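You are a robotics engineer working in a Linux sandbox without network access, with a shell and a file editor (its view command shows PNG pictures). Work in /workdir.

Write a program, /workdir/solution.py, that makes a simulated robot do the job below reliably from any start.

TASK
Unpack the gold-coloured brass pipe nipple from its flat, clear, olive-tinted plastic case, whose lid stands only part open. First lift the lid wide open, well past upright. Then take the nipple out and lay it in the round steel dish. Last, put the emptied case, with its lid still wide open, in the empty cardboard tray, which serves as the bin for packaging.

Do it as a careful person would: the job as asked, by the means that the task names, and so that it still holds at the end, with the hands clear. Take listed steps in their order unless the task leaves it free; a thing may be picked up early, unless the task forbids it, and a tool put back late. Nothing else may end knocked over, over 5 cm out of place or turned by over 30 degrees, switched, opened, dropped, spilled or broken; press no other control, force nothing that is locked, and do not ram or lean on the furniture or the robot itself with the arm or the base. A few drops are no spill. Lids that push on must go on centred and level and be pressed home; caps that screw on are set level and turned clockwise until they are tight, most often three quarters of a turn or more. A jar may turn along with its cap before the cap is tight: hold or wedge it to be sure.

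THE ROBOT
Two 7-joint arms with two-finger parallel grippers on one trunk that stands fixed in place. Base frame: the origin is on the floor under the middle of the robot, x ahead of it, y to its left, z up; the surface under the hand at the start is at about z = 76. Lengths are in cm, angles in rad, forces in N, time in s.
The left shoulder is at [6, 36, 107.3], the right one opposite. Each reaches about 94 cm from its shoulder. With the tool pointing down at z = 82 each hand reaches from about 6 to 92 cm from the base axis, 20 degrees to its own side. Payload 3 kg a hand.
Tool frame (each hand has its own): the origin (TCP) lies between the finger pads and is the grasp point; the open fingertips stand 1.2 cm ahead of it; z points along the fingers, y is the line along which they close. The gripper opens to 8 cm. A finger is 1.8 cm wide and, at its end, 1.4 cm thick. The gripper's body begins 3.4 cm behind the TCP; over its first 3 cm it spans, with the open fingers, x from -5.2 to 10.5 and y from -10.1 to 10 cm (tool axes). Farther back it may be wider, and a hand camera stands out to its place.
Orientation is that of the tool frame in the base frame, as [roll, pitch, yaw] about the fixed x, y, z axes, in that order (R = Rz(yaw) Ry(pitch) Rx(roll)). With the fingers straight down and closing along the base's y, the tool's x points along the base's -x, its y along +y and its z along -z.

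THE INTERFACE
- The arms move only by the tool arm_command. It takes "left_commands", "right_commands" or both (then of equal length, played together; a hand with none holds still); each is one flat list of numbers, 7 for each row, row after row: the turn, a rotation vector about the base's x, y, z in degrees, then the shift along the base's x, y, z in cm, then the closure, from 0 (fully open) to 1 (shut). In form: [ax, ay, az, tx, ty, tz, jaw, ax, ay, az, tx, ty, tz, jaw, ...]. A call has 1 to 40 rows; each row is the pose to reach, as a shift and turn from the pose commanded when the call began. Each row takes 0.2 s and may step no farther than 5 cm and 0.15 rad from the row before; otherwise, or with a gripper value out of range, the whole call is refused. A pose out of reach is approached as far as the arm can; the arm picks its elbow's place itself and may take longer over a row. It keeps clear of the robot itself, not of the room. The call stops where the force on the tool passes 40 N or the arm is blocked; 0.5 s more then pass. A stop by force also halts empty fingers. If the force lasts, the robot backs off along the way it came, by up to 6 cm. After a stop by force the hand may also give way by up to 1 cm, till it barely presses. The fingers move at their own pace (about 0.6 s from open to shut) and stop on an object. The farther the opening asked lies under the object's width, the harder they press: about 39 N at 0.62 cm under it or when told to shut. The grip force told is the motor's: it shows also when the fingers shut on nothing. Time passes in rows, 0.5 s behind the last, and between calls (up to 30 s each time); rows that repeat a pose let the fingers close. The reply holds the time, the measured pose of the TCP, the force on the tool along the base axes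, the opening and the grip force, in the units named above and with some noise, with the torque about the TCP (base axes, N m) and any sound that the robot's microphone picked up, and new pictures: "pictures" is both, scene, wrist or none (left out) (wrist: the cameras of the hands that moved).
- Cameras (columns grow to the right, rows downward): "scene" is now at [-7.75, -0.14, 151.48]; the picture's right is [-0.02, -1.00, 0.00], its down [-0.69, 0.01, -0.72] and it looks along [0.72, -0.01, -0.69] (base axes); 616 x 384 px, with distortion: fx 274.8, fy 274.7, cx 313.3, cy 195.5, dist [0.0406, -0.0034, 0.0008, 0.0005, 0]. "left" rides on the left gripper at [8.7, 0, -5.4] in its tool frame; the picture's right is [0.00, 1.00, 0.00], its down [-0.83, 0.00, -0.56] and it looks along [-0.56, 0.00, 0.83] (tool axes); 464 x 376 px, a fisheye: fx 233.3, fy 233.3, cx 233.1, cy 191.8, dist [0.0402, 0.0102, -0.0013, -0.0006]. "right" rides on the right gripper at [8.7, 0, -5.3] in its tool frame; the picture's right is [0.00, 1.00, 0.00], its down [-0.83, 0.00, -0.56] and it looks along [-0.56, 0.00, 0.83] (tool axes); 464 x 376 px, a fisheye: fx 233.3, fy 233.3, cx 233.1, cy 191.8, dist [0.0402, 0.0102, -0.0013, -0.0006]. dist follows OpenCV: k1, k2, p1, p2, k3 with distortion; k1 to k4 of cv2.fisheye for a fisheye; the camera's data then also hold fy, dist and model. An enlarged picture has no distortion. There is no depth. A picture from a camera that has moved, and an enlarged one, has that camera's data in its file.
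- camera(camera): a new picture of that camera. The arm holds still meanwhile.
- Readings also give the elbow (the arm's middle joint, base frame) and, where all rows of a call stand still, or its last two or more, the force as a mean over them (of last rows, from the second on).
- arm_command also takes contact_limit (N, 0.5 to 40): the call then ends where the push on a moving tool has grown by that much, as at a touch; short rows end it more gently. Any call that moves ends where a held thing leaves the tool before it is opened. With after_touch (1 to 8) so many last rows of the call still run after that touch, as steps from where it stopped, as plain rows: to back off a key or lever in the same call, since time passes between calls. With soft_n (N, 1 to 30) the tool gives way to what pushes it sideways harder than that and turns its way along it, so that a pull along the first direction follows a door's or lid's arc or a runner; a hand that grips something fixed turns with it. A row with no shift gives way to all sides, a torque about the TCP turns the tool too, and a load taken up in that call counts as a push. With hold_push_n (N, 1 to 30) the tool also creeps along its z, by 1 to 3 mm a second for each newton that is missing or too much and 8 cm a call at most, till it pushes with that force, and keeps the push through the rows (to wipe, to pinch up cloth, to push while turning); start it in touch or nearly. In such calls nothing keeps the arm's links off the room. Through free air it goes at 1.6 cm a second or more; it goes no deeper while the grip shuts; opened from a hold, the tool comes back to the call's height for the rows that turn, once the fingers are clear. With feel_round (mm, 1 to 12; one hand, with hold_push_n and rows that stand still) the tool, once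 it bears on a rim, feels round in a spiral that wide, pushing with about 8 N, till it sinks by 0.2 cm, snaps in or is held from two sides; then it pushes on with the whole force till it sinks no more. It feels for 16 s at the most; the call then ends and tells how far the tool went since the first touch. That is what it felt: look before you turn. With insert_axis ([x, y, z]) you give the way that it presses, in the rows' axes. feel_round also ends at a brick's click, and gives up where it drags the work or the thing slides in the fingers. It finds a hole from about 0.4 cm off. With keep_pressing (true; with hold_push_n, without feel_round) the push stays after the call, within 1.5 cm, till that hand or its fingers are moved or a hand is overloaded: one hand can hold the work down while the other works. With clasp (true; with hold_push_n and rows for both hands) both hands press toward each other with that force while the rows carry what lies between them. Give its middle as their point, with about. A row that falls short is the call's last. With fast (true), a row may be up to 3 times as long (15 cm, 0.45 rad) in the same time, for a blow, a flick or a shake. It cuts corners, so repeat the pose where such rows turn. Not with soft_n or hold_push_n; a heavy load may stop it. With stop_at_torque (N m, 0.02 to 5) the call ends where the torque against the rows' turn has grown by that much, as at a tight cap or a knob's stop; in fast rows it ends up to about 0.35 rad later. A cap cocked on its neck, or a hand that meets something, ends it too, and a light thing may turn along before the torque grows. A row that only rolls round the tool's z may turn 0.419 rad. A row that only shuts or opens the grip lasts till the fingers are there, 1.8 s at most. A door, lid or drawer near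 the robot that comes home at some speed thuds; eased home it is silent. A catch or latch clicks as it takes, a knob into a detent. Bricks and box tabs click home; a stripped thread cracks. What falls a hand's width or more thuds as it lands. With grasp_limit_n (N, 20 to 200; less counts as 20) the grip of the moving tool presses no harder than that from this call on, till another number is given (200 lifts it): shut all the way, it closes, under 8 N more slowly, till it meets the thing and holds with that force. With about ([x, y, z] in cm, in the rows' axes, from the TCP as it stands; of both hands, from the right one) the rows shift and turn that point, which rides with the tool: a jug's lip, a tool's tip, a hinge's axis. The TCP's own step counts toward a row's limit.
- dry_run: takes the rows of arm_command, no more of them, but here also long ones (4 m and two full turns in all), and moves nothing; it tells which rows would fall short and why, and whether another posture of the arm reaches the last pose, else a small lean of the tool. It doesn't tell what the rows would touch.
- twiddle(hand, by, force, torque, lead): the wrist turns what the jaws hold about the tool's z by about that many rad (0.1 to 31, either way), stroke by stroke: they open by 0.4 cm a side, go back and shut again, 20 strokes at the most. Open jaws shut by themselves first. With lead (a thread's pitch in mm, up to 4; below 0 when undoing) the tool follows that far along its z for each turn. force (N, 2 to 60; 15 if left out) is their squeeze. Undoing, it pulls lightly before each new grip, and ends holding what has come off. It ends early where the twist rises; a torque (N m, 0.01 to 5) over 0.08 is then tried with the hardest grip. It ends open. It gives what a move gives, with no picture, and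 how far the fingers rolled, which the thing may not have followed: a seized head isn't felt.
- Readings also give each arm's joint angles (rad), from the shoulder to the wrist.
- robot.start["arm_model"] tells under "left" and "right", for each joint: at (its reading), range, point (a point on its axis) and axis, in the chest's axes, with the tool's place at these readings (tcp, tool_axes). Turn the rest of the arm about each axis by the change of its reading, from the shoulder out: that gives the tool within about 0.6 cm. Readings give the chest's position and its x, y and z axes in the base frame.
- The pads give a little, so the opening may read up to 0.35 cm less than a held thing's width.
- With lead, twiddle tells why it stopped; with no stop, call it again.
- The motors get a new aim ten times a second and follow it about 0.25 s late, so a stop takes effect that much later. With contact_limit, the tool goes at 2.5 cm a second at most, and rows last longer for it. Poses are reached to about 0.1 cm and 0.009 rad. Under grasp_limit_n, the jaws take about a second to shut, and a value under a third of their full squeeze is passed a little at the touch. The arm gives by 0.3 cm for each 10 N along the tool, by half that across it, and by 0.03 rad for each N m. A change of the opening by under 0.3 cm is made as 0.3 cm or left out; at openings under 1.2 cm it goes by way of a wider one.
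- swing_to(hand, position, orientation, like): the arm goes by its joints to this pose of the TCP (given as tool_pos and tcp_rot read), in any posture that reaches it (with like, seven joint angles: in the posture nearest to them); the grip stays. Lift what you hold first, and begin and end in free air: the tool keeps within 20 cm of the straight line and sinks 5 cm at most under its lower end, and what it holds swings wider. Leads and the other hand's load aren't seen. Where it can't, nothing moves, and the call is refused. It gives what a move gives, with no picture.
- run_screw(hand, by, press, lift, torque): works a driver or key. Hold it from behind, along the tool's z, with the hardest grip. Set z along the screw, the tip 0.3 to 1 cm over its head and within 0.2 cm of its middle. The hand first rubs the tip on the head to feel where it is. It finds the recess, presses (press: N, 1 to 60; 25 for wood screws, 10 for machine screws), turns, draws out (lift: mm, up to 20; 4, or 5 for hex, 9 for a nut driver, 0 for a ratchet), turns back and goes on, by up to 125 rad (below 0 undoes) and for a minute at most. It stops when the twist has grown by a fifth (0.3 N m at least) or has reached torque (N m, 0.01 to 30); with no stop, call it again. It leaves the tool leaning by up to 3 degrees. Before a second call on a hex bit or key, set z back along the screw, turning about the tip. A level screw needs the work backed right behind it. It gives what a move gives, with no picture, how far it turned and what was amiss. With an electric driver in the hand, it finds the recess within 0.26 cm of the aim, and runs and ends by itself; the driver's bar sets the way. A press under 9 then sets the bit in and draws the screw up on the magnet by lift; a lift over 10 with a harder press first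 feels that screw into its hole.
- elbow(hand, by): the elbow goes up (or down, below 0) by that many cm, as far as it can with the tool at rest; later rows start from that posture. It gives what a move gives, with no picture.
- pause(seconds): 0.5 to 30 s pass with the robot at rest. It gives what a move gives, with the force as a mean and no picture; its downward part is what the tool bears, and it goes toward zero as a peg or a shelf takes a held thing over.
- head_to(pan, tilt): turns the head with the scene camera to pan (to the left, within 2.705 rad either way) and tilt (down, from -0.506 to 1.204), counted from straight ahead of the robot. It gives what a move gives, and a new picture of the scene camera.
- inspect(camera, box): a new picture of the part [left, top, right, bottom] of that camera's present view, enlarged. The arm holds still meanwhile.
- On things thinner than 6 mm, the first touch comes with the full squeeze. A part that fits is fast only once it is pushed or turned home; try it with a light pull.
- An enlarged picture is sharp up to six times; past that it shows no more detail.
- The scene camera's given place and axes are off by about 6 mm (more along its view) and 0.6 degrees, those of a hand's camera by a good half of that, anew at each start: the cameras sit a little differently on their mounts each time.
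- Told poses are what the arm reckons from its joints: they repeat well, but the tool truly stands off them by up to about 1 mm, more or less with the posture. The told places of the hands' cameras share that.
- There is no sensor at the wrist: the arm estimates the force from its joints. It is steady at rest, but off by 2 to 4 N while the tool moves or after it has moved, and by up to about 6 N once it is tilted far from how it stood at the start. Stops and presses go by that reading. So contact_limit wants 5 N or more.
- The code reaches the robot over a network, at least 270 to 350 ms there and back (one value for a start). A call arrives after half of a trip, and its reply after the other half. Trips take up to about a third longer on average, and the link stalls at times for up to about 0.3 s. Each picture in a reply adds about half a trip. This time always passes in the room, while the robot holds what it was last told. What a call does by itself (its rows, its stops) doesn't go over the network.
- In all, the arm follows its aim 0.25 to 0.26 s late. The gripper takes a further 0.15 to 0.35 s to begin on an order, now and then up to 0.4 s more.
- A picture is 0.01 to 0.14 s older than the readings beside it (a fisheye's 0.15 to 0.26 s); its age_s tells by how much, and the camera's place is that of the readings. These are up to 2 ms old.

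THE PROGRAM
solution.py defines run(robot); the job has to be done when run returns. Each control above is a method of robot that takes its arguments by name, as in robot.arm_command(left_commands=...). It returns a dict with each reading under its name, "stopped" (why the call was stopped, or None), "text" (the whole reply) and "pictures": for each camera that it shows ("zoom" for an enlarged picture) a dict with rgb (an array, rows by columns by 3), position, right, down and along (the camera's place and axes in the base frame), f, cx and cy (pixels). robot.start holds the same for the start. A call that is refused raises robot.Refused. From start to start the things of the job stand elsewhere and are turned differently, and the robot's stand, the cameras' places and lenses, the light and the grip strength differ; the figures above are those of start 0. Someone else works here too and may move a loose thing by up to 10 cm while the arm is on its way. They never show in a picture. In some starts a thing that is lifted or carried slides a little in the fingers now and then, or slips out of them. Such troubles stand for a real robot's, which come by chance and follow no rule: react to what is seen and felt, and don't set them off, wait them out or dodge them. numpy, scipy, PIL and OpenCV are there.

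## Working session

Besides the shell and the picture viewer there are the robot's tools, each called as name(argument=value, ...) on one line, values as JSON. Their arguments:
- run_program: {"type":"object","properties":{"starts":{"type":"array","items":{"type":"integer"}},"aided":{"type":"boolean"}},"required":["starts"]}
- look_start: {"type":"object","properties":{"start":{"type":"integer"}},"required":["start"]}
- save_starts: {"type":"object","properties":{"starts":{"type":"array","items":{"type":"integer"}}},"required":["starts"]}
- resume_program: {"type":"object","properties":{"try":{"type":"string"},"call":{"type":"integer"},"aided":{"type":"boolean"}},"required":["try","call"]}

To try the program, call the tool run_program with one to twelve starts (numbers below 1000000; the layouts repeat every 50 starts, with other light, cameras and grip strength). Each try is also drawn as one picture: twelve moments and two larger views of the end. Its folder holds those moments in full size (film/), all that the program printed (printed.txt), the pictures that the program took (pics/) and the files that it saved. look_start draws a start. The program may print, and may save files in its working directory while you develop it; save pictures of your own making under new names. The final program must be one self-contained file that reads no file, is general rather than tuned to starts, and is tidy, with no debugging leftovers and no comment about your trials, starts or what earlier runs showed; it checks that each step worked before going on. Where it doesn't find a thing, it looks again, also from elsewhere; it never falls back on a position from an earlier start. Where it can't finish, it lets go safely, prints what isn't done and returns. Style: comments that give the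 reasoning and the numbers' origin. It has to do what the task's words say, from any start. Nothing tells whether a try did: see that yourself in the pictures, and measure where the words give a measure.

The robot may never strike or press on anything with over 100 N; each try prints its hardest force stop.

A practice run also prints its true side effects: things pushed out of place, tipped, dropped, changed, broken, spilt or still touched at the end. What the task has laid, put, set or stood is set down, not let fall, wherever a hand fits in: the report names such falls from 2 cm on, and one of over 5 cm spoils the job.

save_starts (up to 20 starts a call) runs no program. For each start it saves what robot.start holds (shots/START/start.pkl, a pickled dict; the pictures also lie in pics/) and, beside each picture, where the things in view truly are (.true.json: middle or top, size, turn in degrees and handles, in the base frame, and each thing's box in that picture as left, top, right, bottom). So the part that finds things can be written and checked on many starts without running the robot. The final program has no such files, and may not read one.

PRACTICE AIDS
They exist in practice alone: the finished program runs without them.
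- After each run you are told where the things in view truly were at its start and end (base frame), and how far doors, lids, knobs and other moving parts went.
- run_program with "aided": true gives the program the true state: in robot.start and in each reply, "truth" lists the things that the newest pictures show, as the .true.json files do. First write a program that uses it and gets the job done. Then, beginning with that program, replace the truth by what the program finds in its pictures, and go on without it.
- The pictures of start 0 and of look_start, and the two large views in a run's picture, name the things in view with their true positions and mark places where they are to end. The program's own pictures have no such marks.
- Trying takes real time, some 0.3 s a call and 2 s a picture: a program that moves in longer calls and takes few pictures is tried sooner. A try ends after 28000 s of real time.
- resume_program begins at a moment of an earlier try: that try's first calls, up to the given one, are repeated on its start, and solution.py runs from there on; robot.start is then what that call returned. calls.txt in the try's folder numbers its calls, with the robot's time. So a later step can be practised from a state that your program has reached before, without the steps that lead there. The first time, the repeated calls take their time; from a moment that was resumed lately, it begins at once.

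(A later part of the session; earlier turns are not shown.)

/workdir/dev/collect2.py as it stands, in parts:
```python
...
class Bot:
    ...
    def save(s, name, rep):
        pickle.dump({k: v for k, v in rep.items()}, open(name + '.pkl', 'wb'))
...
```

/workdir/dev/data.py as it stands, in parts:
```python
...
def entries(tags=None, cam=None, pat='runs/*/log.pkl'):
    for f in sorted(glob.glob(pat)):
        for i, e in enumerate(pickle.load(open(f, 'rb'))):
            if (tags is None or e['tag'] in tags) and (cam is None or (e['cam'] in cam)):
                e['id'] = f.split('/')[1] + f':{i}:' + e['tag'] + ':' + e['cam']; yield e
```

View /tmp/m.png

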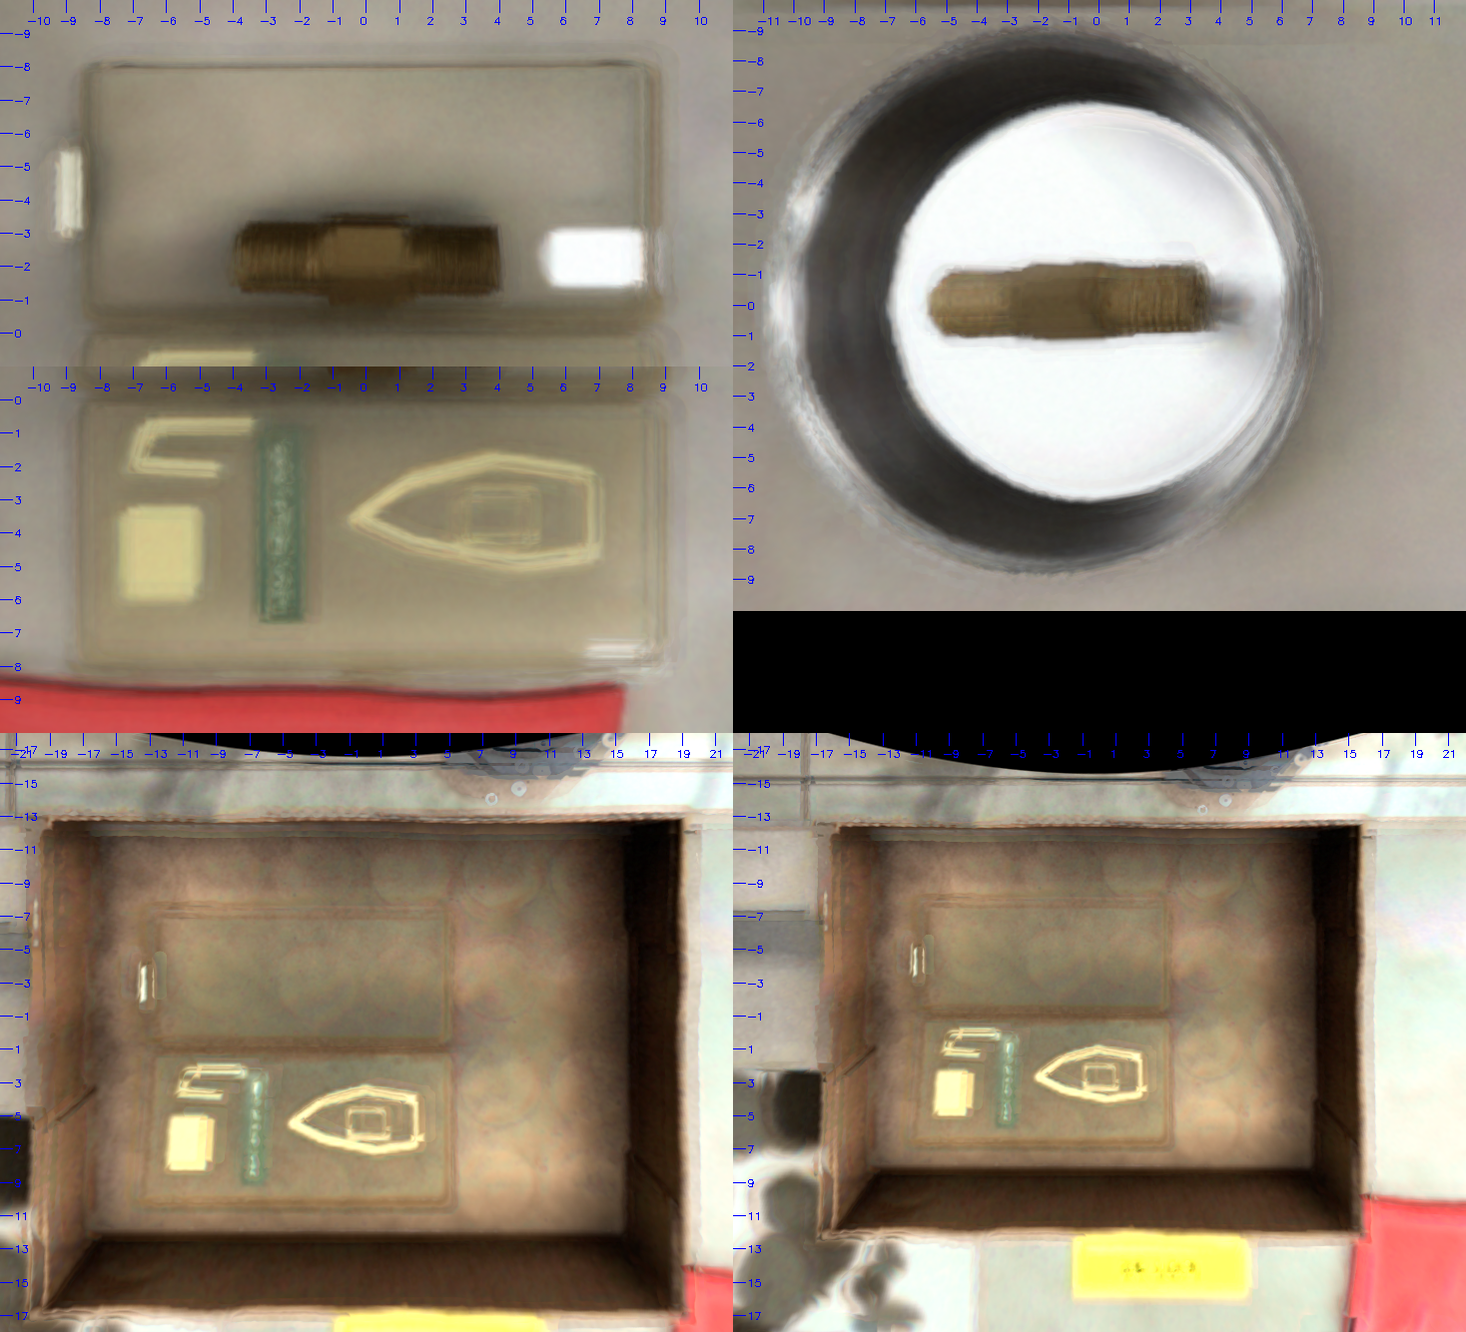

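```bash
cd /workdir && ls && ls dev runs && cat dev/base.py dev/cam.py dev/data.py dev/mont.py dev/collect2.py
```

```text
dev
pics
runs
shots
solution.py
start0
summ.py
dev:
base.py
cam.py
collect1.py
collect2.py
data.py
mont.py

runs:
003_start0
004_start0
005_start0
006_start0
007_start1
007_start2
007_start3
007_start4
007_start5
007_start6
008_start2
009_start10
009_start11
009_start12
009_start13
009_start14
009_start7
009_start8
009_start9
import numpy as np, cv2, pickle
from scipy.spatial.transform import Rotation as Rot

DOWN = np.diag([-1.0, 1.0, -1.0])
def rz(d): return Rot.from_euler('z', d, degrees=True).as_matrix()
def ry(d): return Rot.from_euler('y', d, degrees=True).as_matrix()
def rx(d): return Rot.from_euler('x', d, degrees=True).as_matrix()
def J(w): return float(np.clip(1 - w / 8, 0, 1))

class Bot:
    def __init__(s, robot):
        s.r = robot; s.last = robot.start
        s.jaw = {h: 1.0 if robot.start[h + '_finger_force'] > 5 else J(robot.start[h + '_opening']) for h in ('left', 'right')}
        s.cmd = {h: s.meas(h) for h in ('left', 'right')}
    def meas(s, h):
        return np.array(s.last[h + '_tool_pos'], float), Rot.from_euler('xyz', s.last[h + '_tcp_rot']).as_matrix()
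    def rows(s, h, way, step=4.0, turn=0.12):
        p0, R0 = s.cmd[h]; p, R, j = p0, R0, s.jaw[h]; out = []
        for (q, Q, k) in way:
            q = p if q is None else np.array(q, float); Q = R if Q is None else Q; k = j if k is None else k
            rv = Rot.from_matrix(Q @ R.T).as_rotvec()
            n = max(1, int(np.ceil(max(np.linalg.norm(q - p) / step, np.linalg.norm(rv) / turn))))
            for i in range(1, n + 1):
                Ri = Rot.from_rotvec(rv * i / n).as_matrix() @ R
                out.append([*Rot.from_matrix(Ri @ R0.T).as_rotvec(degrees=True), *(p + (q - p) * i / n - p0), k])
            p, R, j = q, Q, k
        s.jaw[h] = j; s.cmd[h] = (p, R)
        return out
    def go(s, h, way, step=4.0, turn=0.12, **kw):
        rows = s.rows(h, way, step, turn)
        s.last = s.r.arm_command(**{h + '_commands': [float(x) for r in rows for x in r]}, **kw)
        L = s.last
        if L['stopped'] or np.linalg.norm(s.cmd[h][0] - s.meas(h)[0]) > 0.6: s.cmd[h] = s.meas(h)
        print(f"t={L['clock']:.1f}", h, L[h + '_tool_pos'], np.round(L[h + '_tcp_rot'],2), 'F', L[h + '_wrist_force'], 'op', L[h + '_opening'], L[h + '_finger_force'], L['stopped'] or '')
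        return L
    def save(s, name, rep):
        pickle.dump({k: v for k, v in rep.items()}, open(name + '.pkl', 'wb'))
def truth(rep, name, top=False):
    for t in rep.get('truth', []):
        if t['name'] == name and (('top' in t) == top): return t
def show(r):
    o = []
    for n in ('clear pliers case', 'clear pliers case lid', 'pipe nipple'):
        t = truth(r, n)
        if t: o.append(f"{n[-4:]} {t.get('centre')} " + (f"{t['now']}" if 'now' in t else f"yaw {t.get('yaw')} tilt {t.get('tilt')}"))
    print('     ', ' | '.join(o))
import numpy as np, cv2, pickle, json
def project(pic, P):
    d = np.asarray(P, float) - pic['position']
    x, y, z = d @ pic['right'], d @ pic['down'], d @ pic['along']
    model = pic.get('model')
    if model == 'fisheye':
        r = np.hypot(x, y) + 1e-9; t = np.arctan2(r, z); k = pic['dist']
        s = t * (1 + k[0]*t**2 + k[1]*t**4 + k[2]*t**6 + k[3]*t**8) / r
        a, b = x*s, y*s
    else:
        z = np.maximum(z, 1e-3); a, b = x/z, y/z
        if model:
            k1,k2,p1,p2,k3 = pic['dist']; q = np.minimum(a*a+b*b, 4); g = 1+k1*q+k2*q*q+k3*q**3
            a, b = a*g+2*p1*a*b+p2*(q+2*a*a), b*g+p1*(q+2*b*b)+2*p2*a*b
    return np.stack([pic['cx']+pic['f']*a, pic['cy']+pic.get('fy', pic['f'])*b], -1)
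def load(f, c): return pickle.load(open(f,'rb'))['pictures'][c]
def ray(pic, uv):
    uv=np.asarray(uv,float).reshape(-1,1,2); K=np.array([[pic['f'],0,pic['cx']],[0,pic.get('fy',pic['f']),pic['cy']],[0,0,1]])
    m=pic.get('model')
    n=(cv2.fisheye.undistortPoints(uv,K,np.array(pic['dist'])) if m=='fisheye' else cv2.undistortPoints(uv,K,np.array(pic['dist']) if m else None))[:,0]
    return n[:,:1]*pic['right']+n[:,1:]*pic['down']+pic['along']
def onplane(pic,uv,z):
    d=ray(pic,uv); return pic['position']+d*((z-pic['position'][2])/d[:,2])[:,None]
import pickle, glob, re
def entries(tags=None, cam=None, pat='runs/*/log.pkl'):
    for f in sorted(glob.glob(pat)):
        for i, e in enumerate(pickle.load(open(f, 'rb'))):
            if (tags is None or e['tag'] in tags) and (cam is None or (e['cam'] in cam)):
                e['id'] = f.split('/')[1] + f':{i}:' + e['tag'] + ':' + e['cam']; yield e
import sys, pickle
from PIL import Image
# usage: mont.py out cols size file[:cam] ...
out, cols, sz = sys.argv[1], int(sys.argv[2]), int(sys.argv[3])
ims=[]
for a in sys.argv[4:]:
    if '.pkl' in a:
        f,c=a.split(':'); im=Image.fromarray(pickle.load(open(f,'rb'))['pictures'][c]['rgb'])
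    else: im=Image.open(a).convert('RGB')
    ims.append(im.resize((sz,int(im.height*sz/im.width)),Image.LANCZOS))
rows=[ims[i:i+cols] for i in range(0,len(ims),cols)]
W=Image.new('RGB',(sz*cols,sum(max(i.height for i in r) for r in rows)))
y=0
for r in rows:
    for k,i in enumerate(r): W.paste(i,(k*sz,y))
    y+=max(i.height for i in r)
W.save(out)
import numpy as np, cv2, pickle
from scipy.spatial.transform import Rotation as Rot

DOWN = np.diag([-1.0, 1.0, -1.0])
def rz(d): return Rot.from_euler('z', d, degrees=True).as_matrix()
def ry(d): return Rot.from_euler('y', d, degrees=True).as_matrix()
def rx(d): return Rot.from_euler('x', d, degrees=True).as_matrix()
def J(w): return float(np.clip(1 - w / 8, 0, 1))

class Bot:
    def __init__(s, robot):
        s.r = robot; s.last = robot.start
        s.jaw = {h: 1.0 if robot.start[h + '_finger_force'] > 5 else J(robot.start[h + '_opening']) for h in ('left', 'right')}
        s.cmd = {h: s.meas(h) for h in ('left', 'right')}
    def meas(s, h):
        return np.array(s.last[h + '_tool_pos'], float), Rot.from_euler('xyz', s.last[h + '_tcp_rot']).as_matrix()
    def rows(s, h, way, step=4.0, turn=0.12):
        p0, R0 = s.cmd[h]; p, R, j = p0, R0, s.jaw[h]; out = []
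        for (q, Q, k) in way:
            q = p if q is None else np.array(q, float); Q = R if Q is None else Q; k = j if k is None else k
            rv = Rot.from_matrix(Q @ R.T).as_rotvec()
            n = max(1, int(np.ceil(max(np.linalg.norm(q - p) / step, np.linalg.norm(rv) / turn))))
            for i in range(1, n + 1):
                Ri = Rot.from_rotvec(rv * i / n).as_matrix() @ R
                out.append([*Rot.from_matrix(Ri @ R0.T).as_rotvec(degrees=True), *(p + (q - p) * i / n - p0), k])
            p, R, j = q, Q, k
        s.jaw[h] = j; s.cmd[h] = (p, R)
        return out
    def go(s, h, way, step=4.0, turn=0.12, **kw):
        rows = s.rows(h, way, step, turn)
        s.last = s.r.arm_command(**{h + '_commands': [float(x) for r in rows for x in r]}, **kw)
        L = s.last
        if L['stopped'] or np.linalg.norm(s.cmd[h][0] - s.meas(h)[0]) > 0.6: s.cmd[h] = s.meas(h)
        if L["stopped"] and "as much as" not in L["stopped"]: print(L["clock"], h, L[h + "_tool_pos"], L[h + "_opening"], L["stopped"])
        return L
    def save(s, name, rep):
        pickle.dump({k: v for k, v in rep.items()}, open(name + '.pkl', 'wb'))
def truth(rep, name, top=False):
    for t in rep.get('truth', []):
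        if t['name'] == name and (('top' in t) == top): return t
def show(r):
    o = []
    for n in ('clear pliers case', 'clear pliers case lid', 'pipe nipple'):
        t = truth(r, n)
        if t: o.append(f"{n[-4:]} {t.get('centre')} " + (f"{t['now']}" if 'now' in t else f"yaw {t.get('yaw')} tilt {t.get('tilt')}"))
    print('     ', ' | '.join(o))
import numpy as np, cv2, pickle, json
def project(pic, P):
    d = np.asarray(P, float) - pic['position']
    x, y, z = d @ pic['right'], d @ pic['down'], d @ pic['along']
    model = pic.get('model')
    if model == 'fisheye':
        r = np.hypot(x, y) + 1e-9; t = np.arctan2(r, z); k = pic['dist']
        s = t * (1 + k[0]*t**2 + k[1]*t**4 + k[2]*t**6 + k[3]*t**8) / r
        a, b = x*s, y*s
    else:
        z = np.maximum(z, 1e-3); a, b = x/z, y/z
        if model:
            k1,k2,p1,p2,k3 = pic['dist']; q = np.minimum(a*a+b*b, 4); g = 1+k1*q+k2*q*q+k3*q**3
            a, b = a*g+2*p1*a*b+p2*(q+2*a*a), b*g+p1*(q+2*b*b)+2*p2*a*b
    return np.stack([pic['cx']+pic['f']*a, pic['cy']+pic.get('fy', pic['f'])*b], -1)
def load(f, c): return pickle.load(open(f,'rb'))['pictures'][c]
def ray(pic, uv):
    uv=np.asarray(uv,float).reshape(-1,1,2); K=np.array([[pic['f'],0,pic['cx']],[0,pic.get('fy',pic['f']),pic['cy']],[0,0,1]])
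    m=pic.get('model')
    n=(cv2.fisheye.undistortPoints(uv,K,np.array(pic['dist'])) if m=='fisheye' else cv2.undistortPoints(uv,K,np.array(pic['dist']) if m else None))[:,0]
    return n[:,:1]*pic['right']+n[:,1:]*pic['down']+pic['along']
def onplane(pic,uv,z):
    d=ray(pic,uv); return pic['position']+d*((z-pic['position'][2])/d[:,2])[:,None]

def run(robot):
    b = Bot(robot); K = {}; log = []
    def note(r, tag, keep=True):
        for t in r.get('truth', []):
            k = t['name'] + ('_top' if 'top' in t else '')
            if k in K and k in ('clear pliers case', 'pipe nipple', 'dish_top', 'sold tray_top'):
                a, c = np.array(K[k].get('centre', K[k].get('top'))), np.array(t.get('centre', t.get('top')))
                if np.linalg.norm(a - c) > 0.5 and (tag, k[:4]) not in [('astride', 'pipe'), ('in_dish', 'pipe'), ('in_tray', 'clea')]:
                    h = 'left' if k[0] == 'p' else 'right'
                    if (tag, k[:4]) in [('nipple_held', 'pipe'), ('over_dish', 'pipe'), ('case_held', 'clea'), ('over_tray', 'clea')]: print(tag, np.round(c - b.meas(h)[0], 1), t.get('tilt'), end='; ')
                    else: print('MOVED', b.last['clock'], tag, k, a, '->', c, t.get('yaw'), t.get('tilt'))
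            K[k] = t
        if keep:
            for c, p in r['pictures'].items(): log.append(dict(tag=tag, cam=c, pic=p, truth=dict(K), read={k: v for k, v in b.last.items() if k not in ('pictures', 'truth', 'text')}))
            pickle.dump(log, open('log.pkl', 'wb'))
        return r
    note(robot.start, 'start', False)
    b.go('right', [([50, -40, 106], DOWN, 0)]); b.go('left', [([52, 34, 104], DOWN, 1)])
    r = note(robot.head_to(pan=0.0, tilt=0.9), 'head'); sc = r['pictures']['scene']
    def zoom(tag, x0, x1, y0, y1):
        q = project(sc, [[x, y, z] for x in (x0, x1) for y in (y0, y1) for z in (76, 85)])
        lo = np.clip(q.min(0), 0, [616, 384]); hi = np.clip(q.max(0), 0, [616, 384])
        return note(robot.inspect(camera='scene', box=[int(lo[0]), int(lo[1]), int(hi[0]), int(hi[1])]), tag)
    zoom('surveyL', 28, 75, -15, 70); zoom('surveyR', 28, 75, -65, 20)
    def case():
        p = np.array(K['clear pliers case lid']['pivot']); psi = (K['clear pliers case']['yaw'] % 360) - 180
        return (lambda a, c, z: np.r_[p[:2] + (rz(psi) @ [a, c, 0])[:2], z]), psi
    C, psi = case()
    note(b.go('left', [(C(-3, 0, 96), rz(psi) @ DOWN, 1)], pictures='wrist'), 'case_high')
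    for i in range(3):
        C, psi = case(); p = C(-7, 0, 88.5)
        note(b.go('left', [(p, rz(psi) @ DOWN, 1)], pictures='wrist'), 'case_low')
        if np.linalg.norm(case()[0](-7, 0, 88.5) - p) < 0.5: break
    b.go('left', [(C(-6, 0, 84.5), None, 1)])
    b.go('left', [(C(x, 0, z), None, 1) for x, z in [(-1, 84.5), (1.1, 84.3), (3.1, 83.3), (4.6, 81.8), (5.4, 80.3), (5.6, 79.3)]], step=1.0)
    note(b.go('left', [(C(4, 0, 85), None, 1), (C(-2, 0, 94), None, 0)], pictures='wrist'), 'open_high')
    for att in range(3):
        for i in range(3):
            C, psi = case(); n = np.array(K['pipe nipple']['centre']); ph = K['pipe nipple']['yaw'] % 180 - 180; Y = rz(ph) @ DOWN
            note(b.go('left', [([n[0], n[1], 84], Y, J(3.8))], pictures='wrist'), 'nipple_low')
            if np.linalg.norm(np.array(K['pipe nipple']['centre']) - n) < 0.5: break
        if att == 0:
            a = (rz(psi) @ [1, 0, 0]); off = (n - C(-4.1, 0, n[2])) @ a
            b.go('left', [(np.r_[n[:2], 80.5] + 0.2 * a, Y, None)])
            b.go('left', [(np.r_[n[:2], 78.85] + 0.2 * a, Y, None)], step=0.3, contact_limit=6)
            n = n - off * a
            b.go('left', [(np.r_[n[:2], 78.85] - 0.7 * a, Y, None), (np.r_[n[:2], 78.85], Y, None)], step=0.5)
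        else: b.go('left', [(np.r_[n[:2], n[2] + 3], Y, None)])
        note(b.go('left', [(np.r_[n[:2], n[2] + 0.3], Y, None)], step=0.3, contact_limit=6, pictures='wrist'), 'astride')
        b.go('left', [(None, None, 1)])
        r = note(b.go('left', [(np.r_[n[:2], 84.5], Y, None)], step=2, pictures='wrist'), 'nipple_held')
        if r['left_opening'] < 1: continue
        for i in range(3):
            d = np.array(K['dish_top']['top'])
            r = note(b.go('left', [([d[0], d[1], 84.5], Y, None)], pictures='both'), 'over_dish')
            if r['left_opening'] < 1 or np.linalg.norm(np.array(K['dish_top']['top']) - d) < 0.5: break
        if r['left_opening'] < 1 or r['stopped']:
            note(b.go('left', [(b.cmd['left'][0] + [0, 0, 10], Y, 0)], pictures='both'), 'lost'); continue
        b.go('left', [([d[0], d[1], 80.5], Y, None)])
        b.go('left', [([d[0], d[1], 78], Y, None)], step=0.2, contact_limit=6)
        b.go('left', [(None, None, J(4.5))])
        note(b.go('left', [([d[0], d[1], 92], Y, None)], pictures='wrist'), 'in_dish'); break
    b.go('left', [([52, 40, 104], DOWN, 0)])
    zoom('surveyL2', 28, 75, -15, 70)
    for att in range(3):
        for i in range(3):
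            C, psi = case(); Y = rz(psi + 90) @ DOWN; p = C(-4.1, 0, 90)
            note(b.go('right', [(p, Y, J(2))], pictures='wrist'), 'empty_low')
            if np.linalg.norm(case()[0](-4.1, 0, 90) - p) < 0.5: break
        z0 = K['clear pliers case']['centre'][2] - 76.7
        b.go('right', [(np.r_[p[:2], 79.5 + z0], Y, None)])
        b.go('right', [(np.r_[p[:2], 77.85 + z0], Y, None)], step=0.3, contact_limit=6)
        b.go('right', [(None, None, J(6))])
        r = note(b.go('right', [(np.r_[p[:2], 85.5], Y, None)], step=2, pictures='wrist'), 'case_held')
        lost = lambda r: r['stopped'] or r['right_opening'] > 5.5
        if not lost(r):
            for i in range(3):
                t = np.array(K['sold tray_top']['top']); ty = K['sold tray_top']['yaw']; Y = rz(ty + 90) @ DOWN; q = t + rz(ty) @ [-4.1 + 1, 0, 0]
                r = note(b.go('right', [(np.r_[q[:2], 85.5], Y, None)], step=3, pictures='both'), 'over_tray')
                if lost(r) or np.linalg.norm(np.array(K['sold tray_top']['top']) - t) < 0.5: break
        if lost(r):
            print('LOST', r['right_opening'])
            note(b.go('right', [(b.cmd['right'][0] + [0, 0, 10], Y, 0)], pictures='both'), 'lost'); continue
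        b.go('right', [(np.r_[q[:2], 80], Y, None)], step=2)
        r = b.go('right', [(np.r_[q[:2], 77.6], Y, None)], step=0.2, contact_limit=6); print('set', r['right_tool_pos'][2], r['right_opening'])
        b.go('right', [(None, None, J(3))])
        note(b.go('right', [(np.r_[q[:2], 88], Y, None), (np.r_[t[:2] + [0, 5], 100], Y, 0)], pictures='wrist'), 'in_tray'); break
    b.go('right', [([50, -40, 106], DOWN, 0)])
    zoom('surveyR2', 28, 75, -65, 20)
```

```bash
cd /workdir && python - <<'E'
import sys; sys.path.insert(0,'dev')
from data import *
from PIL import Image
es=list(entries(pat='runs/009_start9/log.pkl'))
ims=[]
for e in es:
    print(e['id'], e['pic']['rgb'].shape)
    im=Image.fromarray(e['pic']['rgb']); ims.append(im.resize((400,int(400*im.height/im.width))))
W=Image.new('RGB',(2000,330*4))
for i,im in enumerate(ims): W.paste(im,((i%5)*400,(i//5)*330))
W.save('pics/overview9.png')
E
cat shots/3/pics/*scene*.true.json | head -c 3500
```

```text
009_start9:0:head:scene (384, 616, 3)
009_start9:1:surveyL:zoom (385, 616, 3)
009_start9:2:surveyR:zoom (385, 616, 3)
009_start9:3:case_high:left (376, 464, 3)
009_start9:4:case_low:left (376, 464, 3)
009_start9:5:open_high:left (376, 464, 3)
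009_start9:6:nipple_low:left (376, 464, 3)
009_start9:7:astride:left (376, 464, 3)
009_start9:8:nipple_held:left (376, 464, 3)
009_start9:9:over_dish:scene (384, 616, 3)
009_start9:10:over_dish:left (376, 464, 3)
009_start9:11:in_dish:left (376, 464, 3)
009_start9:12:surveyL2:zoom (385, 616, 3)
009_start9:13:empty_low:right (376, 464, 3)
009_start9:14:case_held:right (376, 464, 3)
009_start9:15:over_tray:scene (384, 616, 3)
009_start9:16:over_tray:right (376, 464, 3)
009_start9:17:in_tray:right (376, 464, 3)
009_start9:18:surveyR2:zoom (385, 616, 3)
{"time_s": 0.0, "things": [{"name": "clear pliers case lid", "centre": [48.3, 5.0, 81.6], "handles": [[46.5, 5.0, 85.4]], "moves": "turns", "axis": [0.0, 1.0, 0.0], "pivot": [48.9, 5.0, 77.4], "now": 71.0, "shut_open": [0.0, 170.0], "box": [252, 193, 303, 206]}, {"name": "pipe nipple", "centre": [46.7, 4.9, 77.4], "size": [7.7, 2.7, 2.3], "yaw": -90.0, "tilt": 60, "foot_top_z": [75.4, 79.3], "box": [269, 206, 290, 213]}, {"name": "dish", "top": [43.0, 50.5, 77.4], "size": [9.4, 9.4], "yaw": -103.0}, {"name": "clear pliers case", "centre": [44.8, 4.6, 76.7], "size": [8.0, 18.2, 1.4], "yaw": -180.0, "tilt": 0, "foot_top_z": [76.0, 77.4], "box": [254, 204, 306, 226]}, {"name": "sold tray", "top": [45.0, -28.0, 76.5], "size": [18.0, 27.8], "yaw": 0.0}, {"name": "lot ticket", "centre": [63.0, -23.0, 76.0], "size": [12.7, 7.6, 0.1], "yaw": -90.0, "tilt": 0, "foot_top_z": [76.0, 76.1], "box": [330, 170, 362, 177]}, {"name": "sold tray", "centre": [45.0, -28.0, 78.9], "size": [25.0, 33.0, 5.5], "yaw": 0.0, "tilt": 1, "foot_top_z": [76.0, 81.7], "box": [321, 174, 429, 243]}, {"name": "rubber stamp", "centre": [81.0, -18.0, 79.9], "size": [6.2, 3.2, 7.8], "yaw": -90.0, "tilt": 0, "foot_top_z": [76.0, 83.8], "handles": [[81.0, -18.0, 82.1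]], "box": [322, 136, 337, 152]}, {"name": "steel bench block", "centre": [62.0, 35.0, 77.1], "size": [14.0, 8.0, 2.2], "yaw": -90.0, "tilt": 0, "foot_top_z": [76.0, 78.2], "box": [182, 174, 224, 195]}, {"name": "steel parts dish", "centre": [43.0, 50.5, 78.1], "size": [15.0, 14.6, 4.2], "yaw": -103.0, "tilt": 0, "foot_top_z": [76.0, 80.2], "box": [113, 205, 166, 245]}, {"name": "loose impact socket", "centre": [61.0, 49.0, 78.8], "size": [5.0, 5.0, 5.6], "yaw": -90.0, "tilt": 0, "foot_top_z": [76.0, 81.6], "box": [153, 177, 174, 195]}, {"name": "ink pad", "centre": [82.0, -31.0, 76.8], "size": [11.0, 14.4, 1.6], "yaw": -90.0, "tilt": 0, "foot_top_z": [76.0, 77.6], "box": [342, 136, 371, 158]}, {"name": "microfibre cloth", "centre": [71.2, 1.8, 76.3], "corners": [[82.4, 12.9, 76.4], [59.8, 13.6, 76.3], [59.3, -8.9, 76.3], [81.9, -9.5, 76.3]], "top_z": 76.5, "own_corners": [[59.8, 13.6, 76.3], [59.3, -8.9, 76.3], [81.9, -9.5, 76.3], [82.4, 12.9, 76.4]], "lies_open": 1.0, "box": [259, 148, 314, 187]}, {"name": "oily rag", "centre": [61.9, -48.3, 76.1], "corners": [[73.3, -60.6, 76.1], [74.0, -36.6, 76.1], [50.1, -36.3, 76.1], [50.0, -60.1, 76.1]], "top_z": 76.7, "own_corners": [[50.1, -36.3, 76.1], [50.0, -60.1, 76.1], [73.3, -60.6, 76.1], [74.0, -36.6, 76.1]], "lies_open": 1.0, "box": [372, 156, 446, 196]}, {"name": "machinist riser block", "centre": [73.0, 35.0, 77.1], "size": [14.0, 8.0, 2.2], "yaw": -90.0, "tilt": 0, "foot_top_z": [76.0, 78.2], "box": [189, 157, 228, 175]}, {"name": "chrome socket", "centre": [70.0, 49.0, 78.0], "size": [2.9, 3.1, 4.0], "yaw": -90.0, "tilt": 0, "foot_top_z": [76.0, 80.0], "box": [165, 165, 178, 177]}]}
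```

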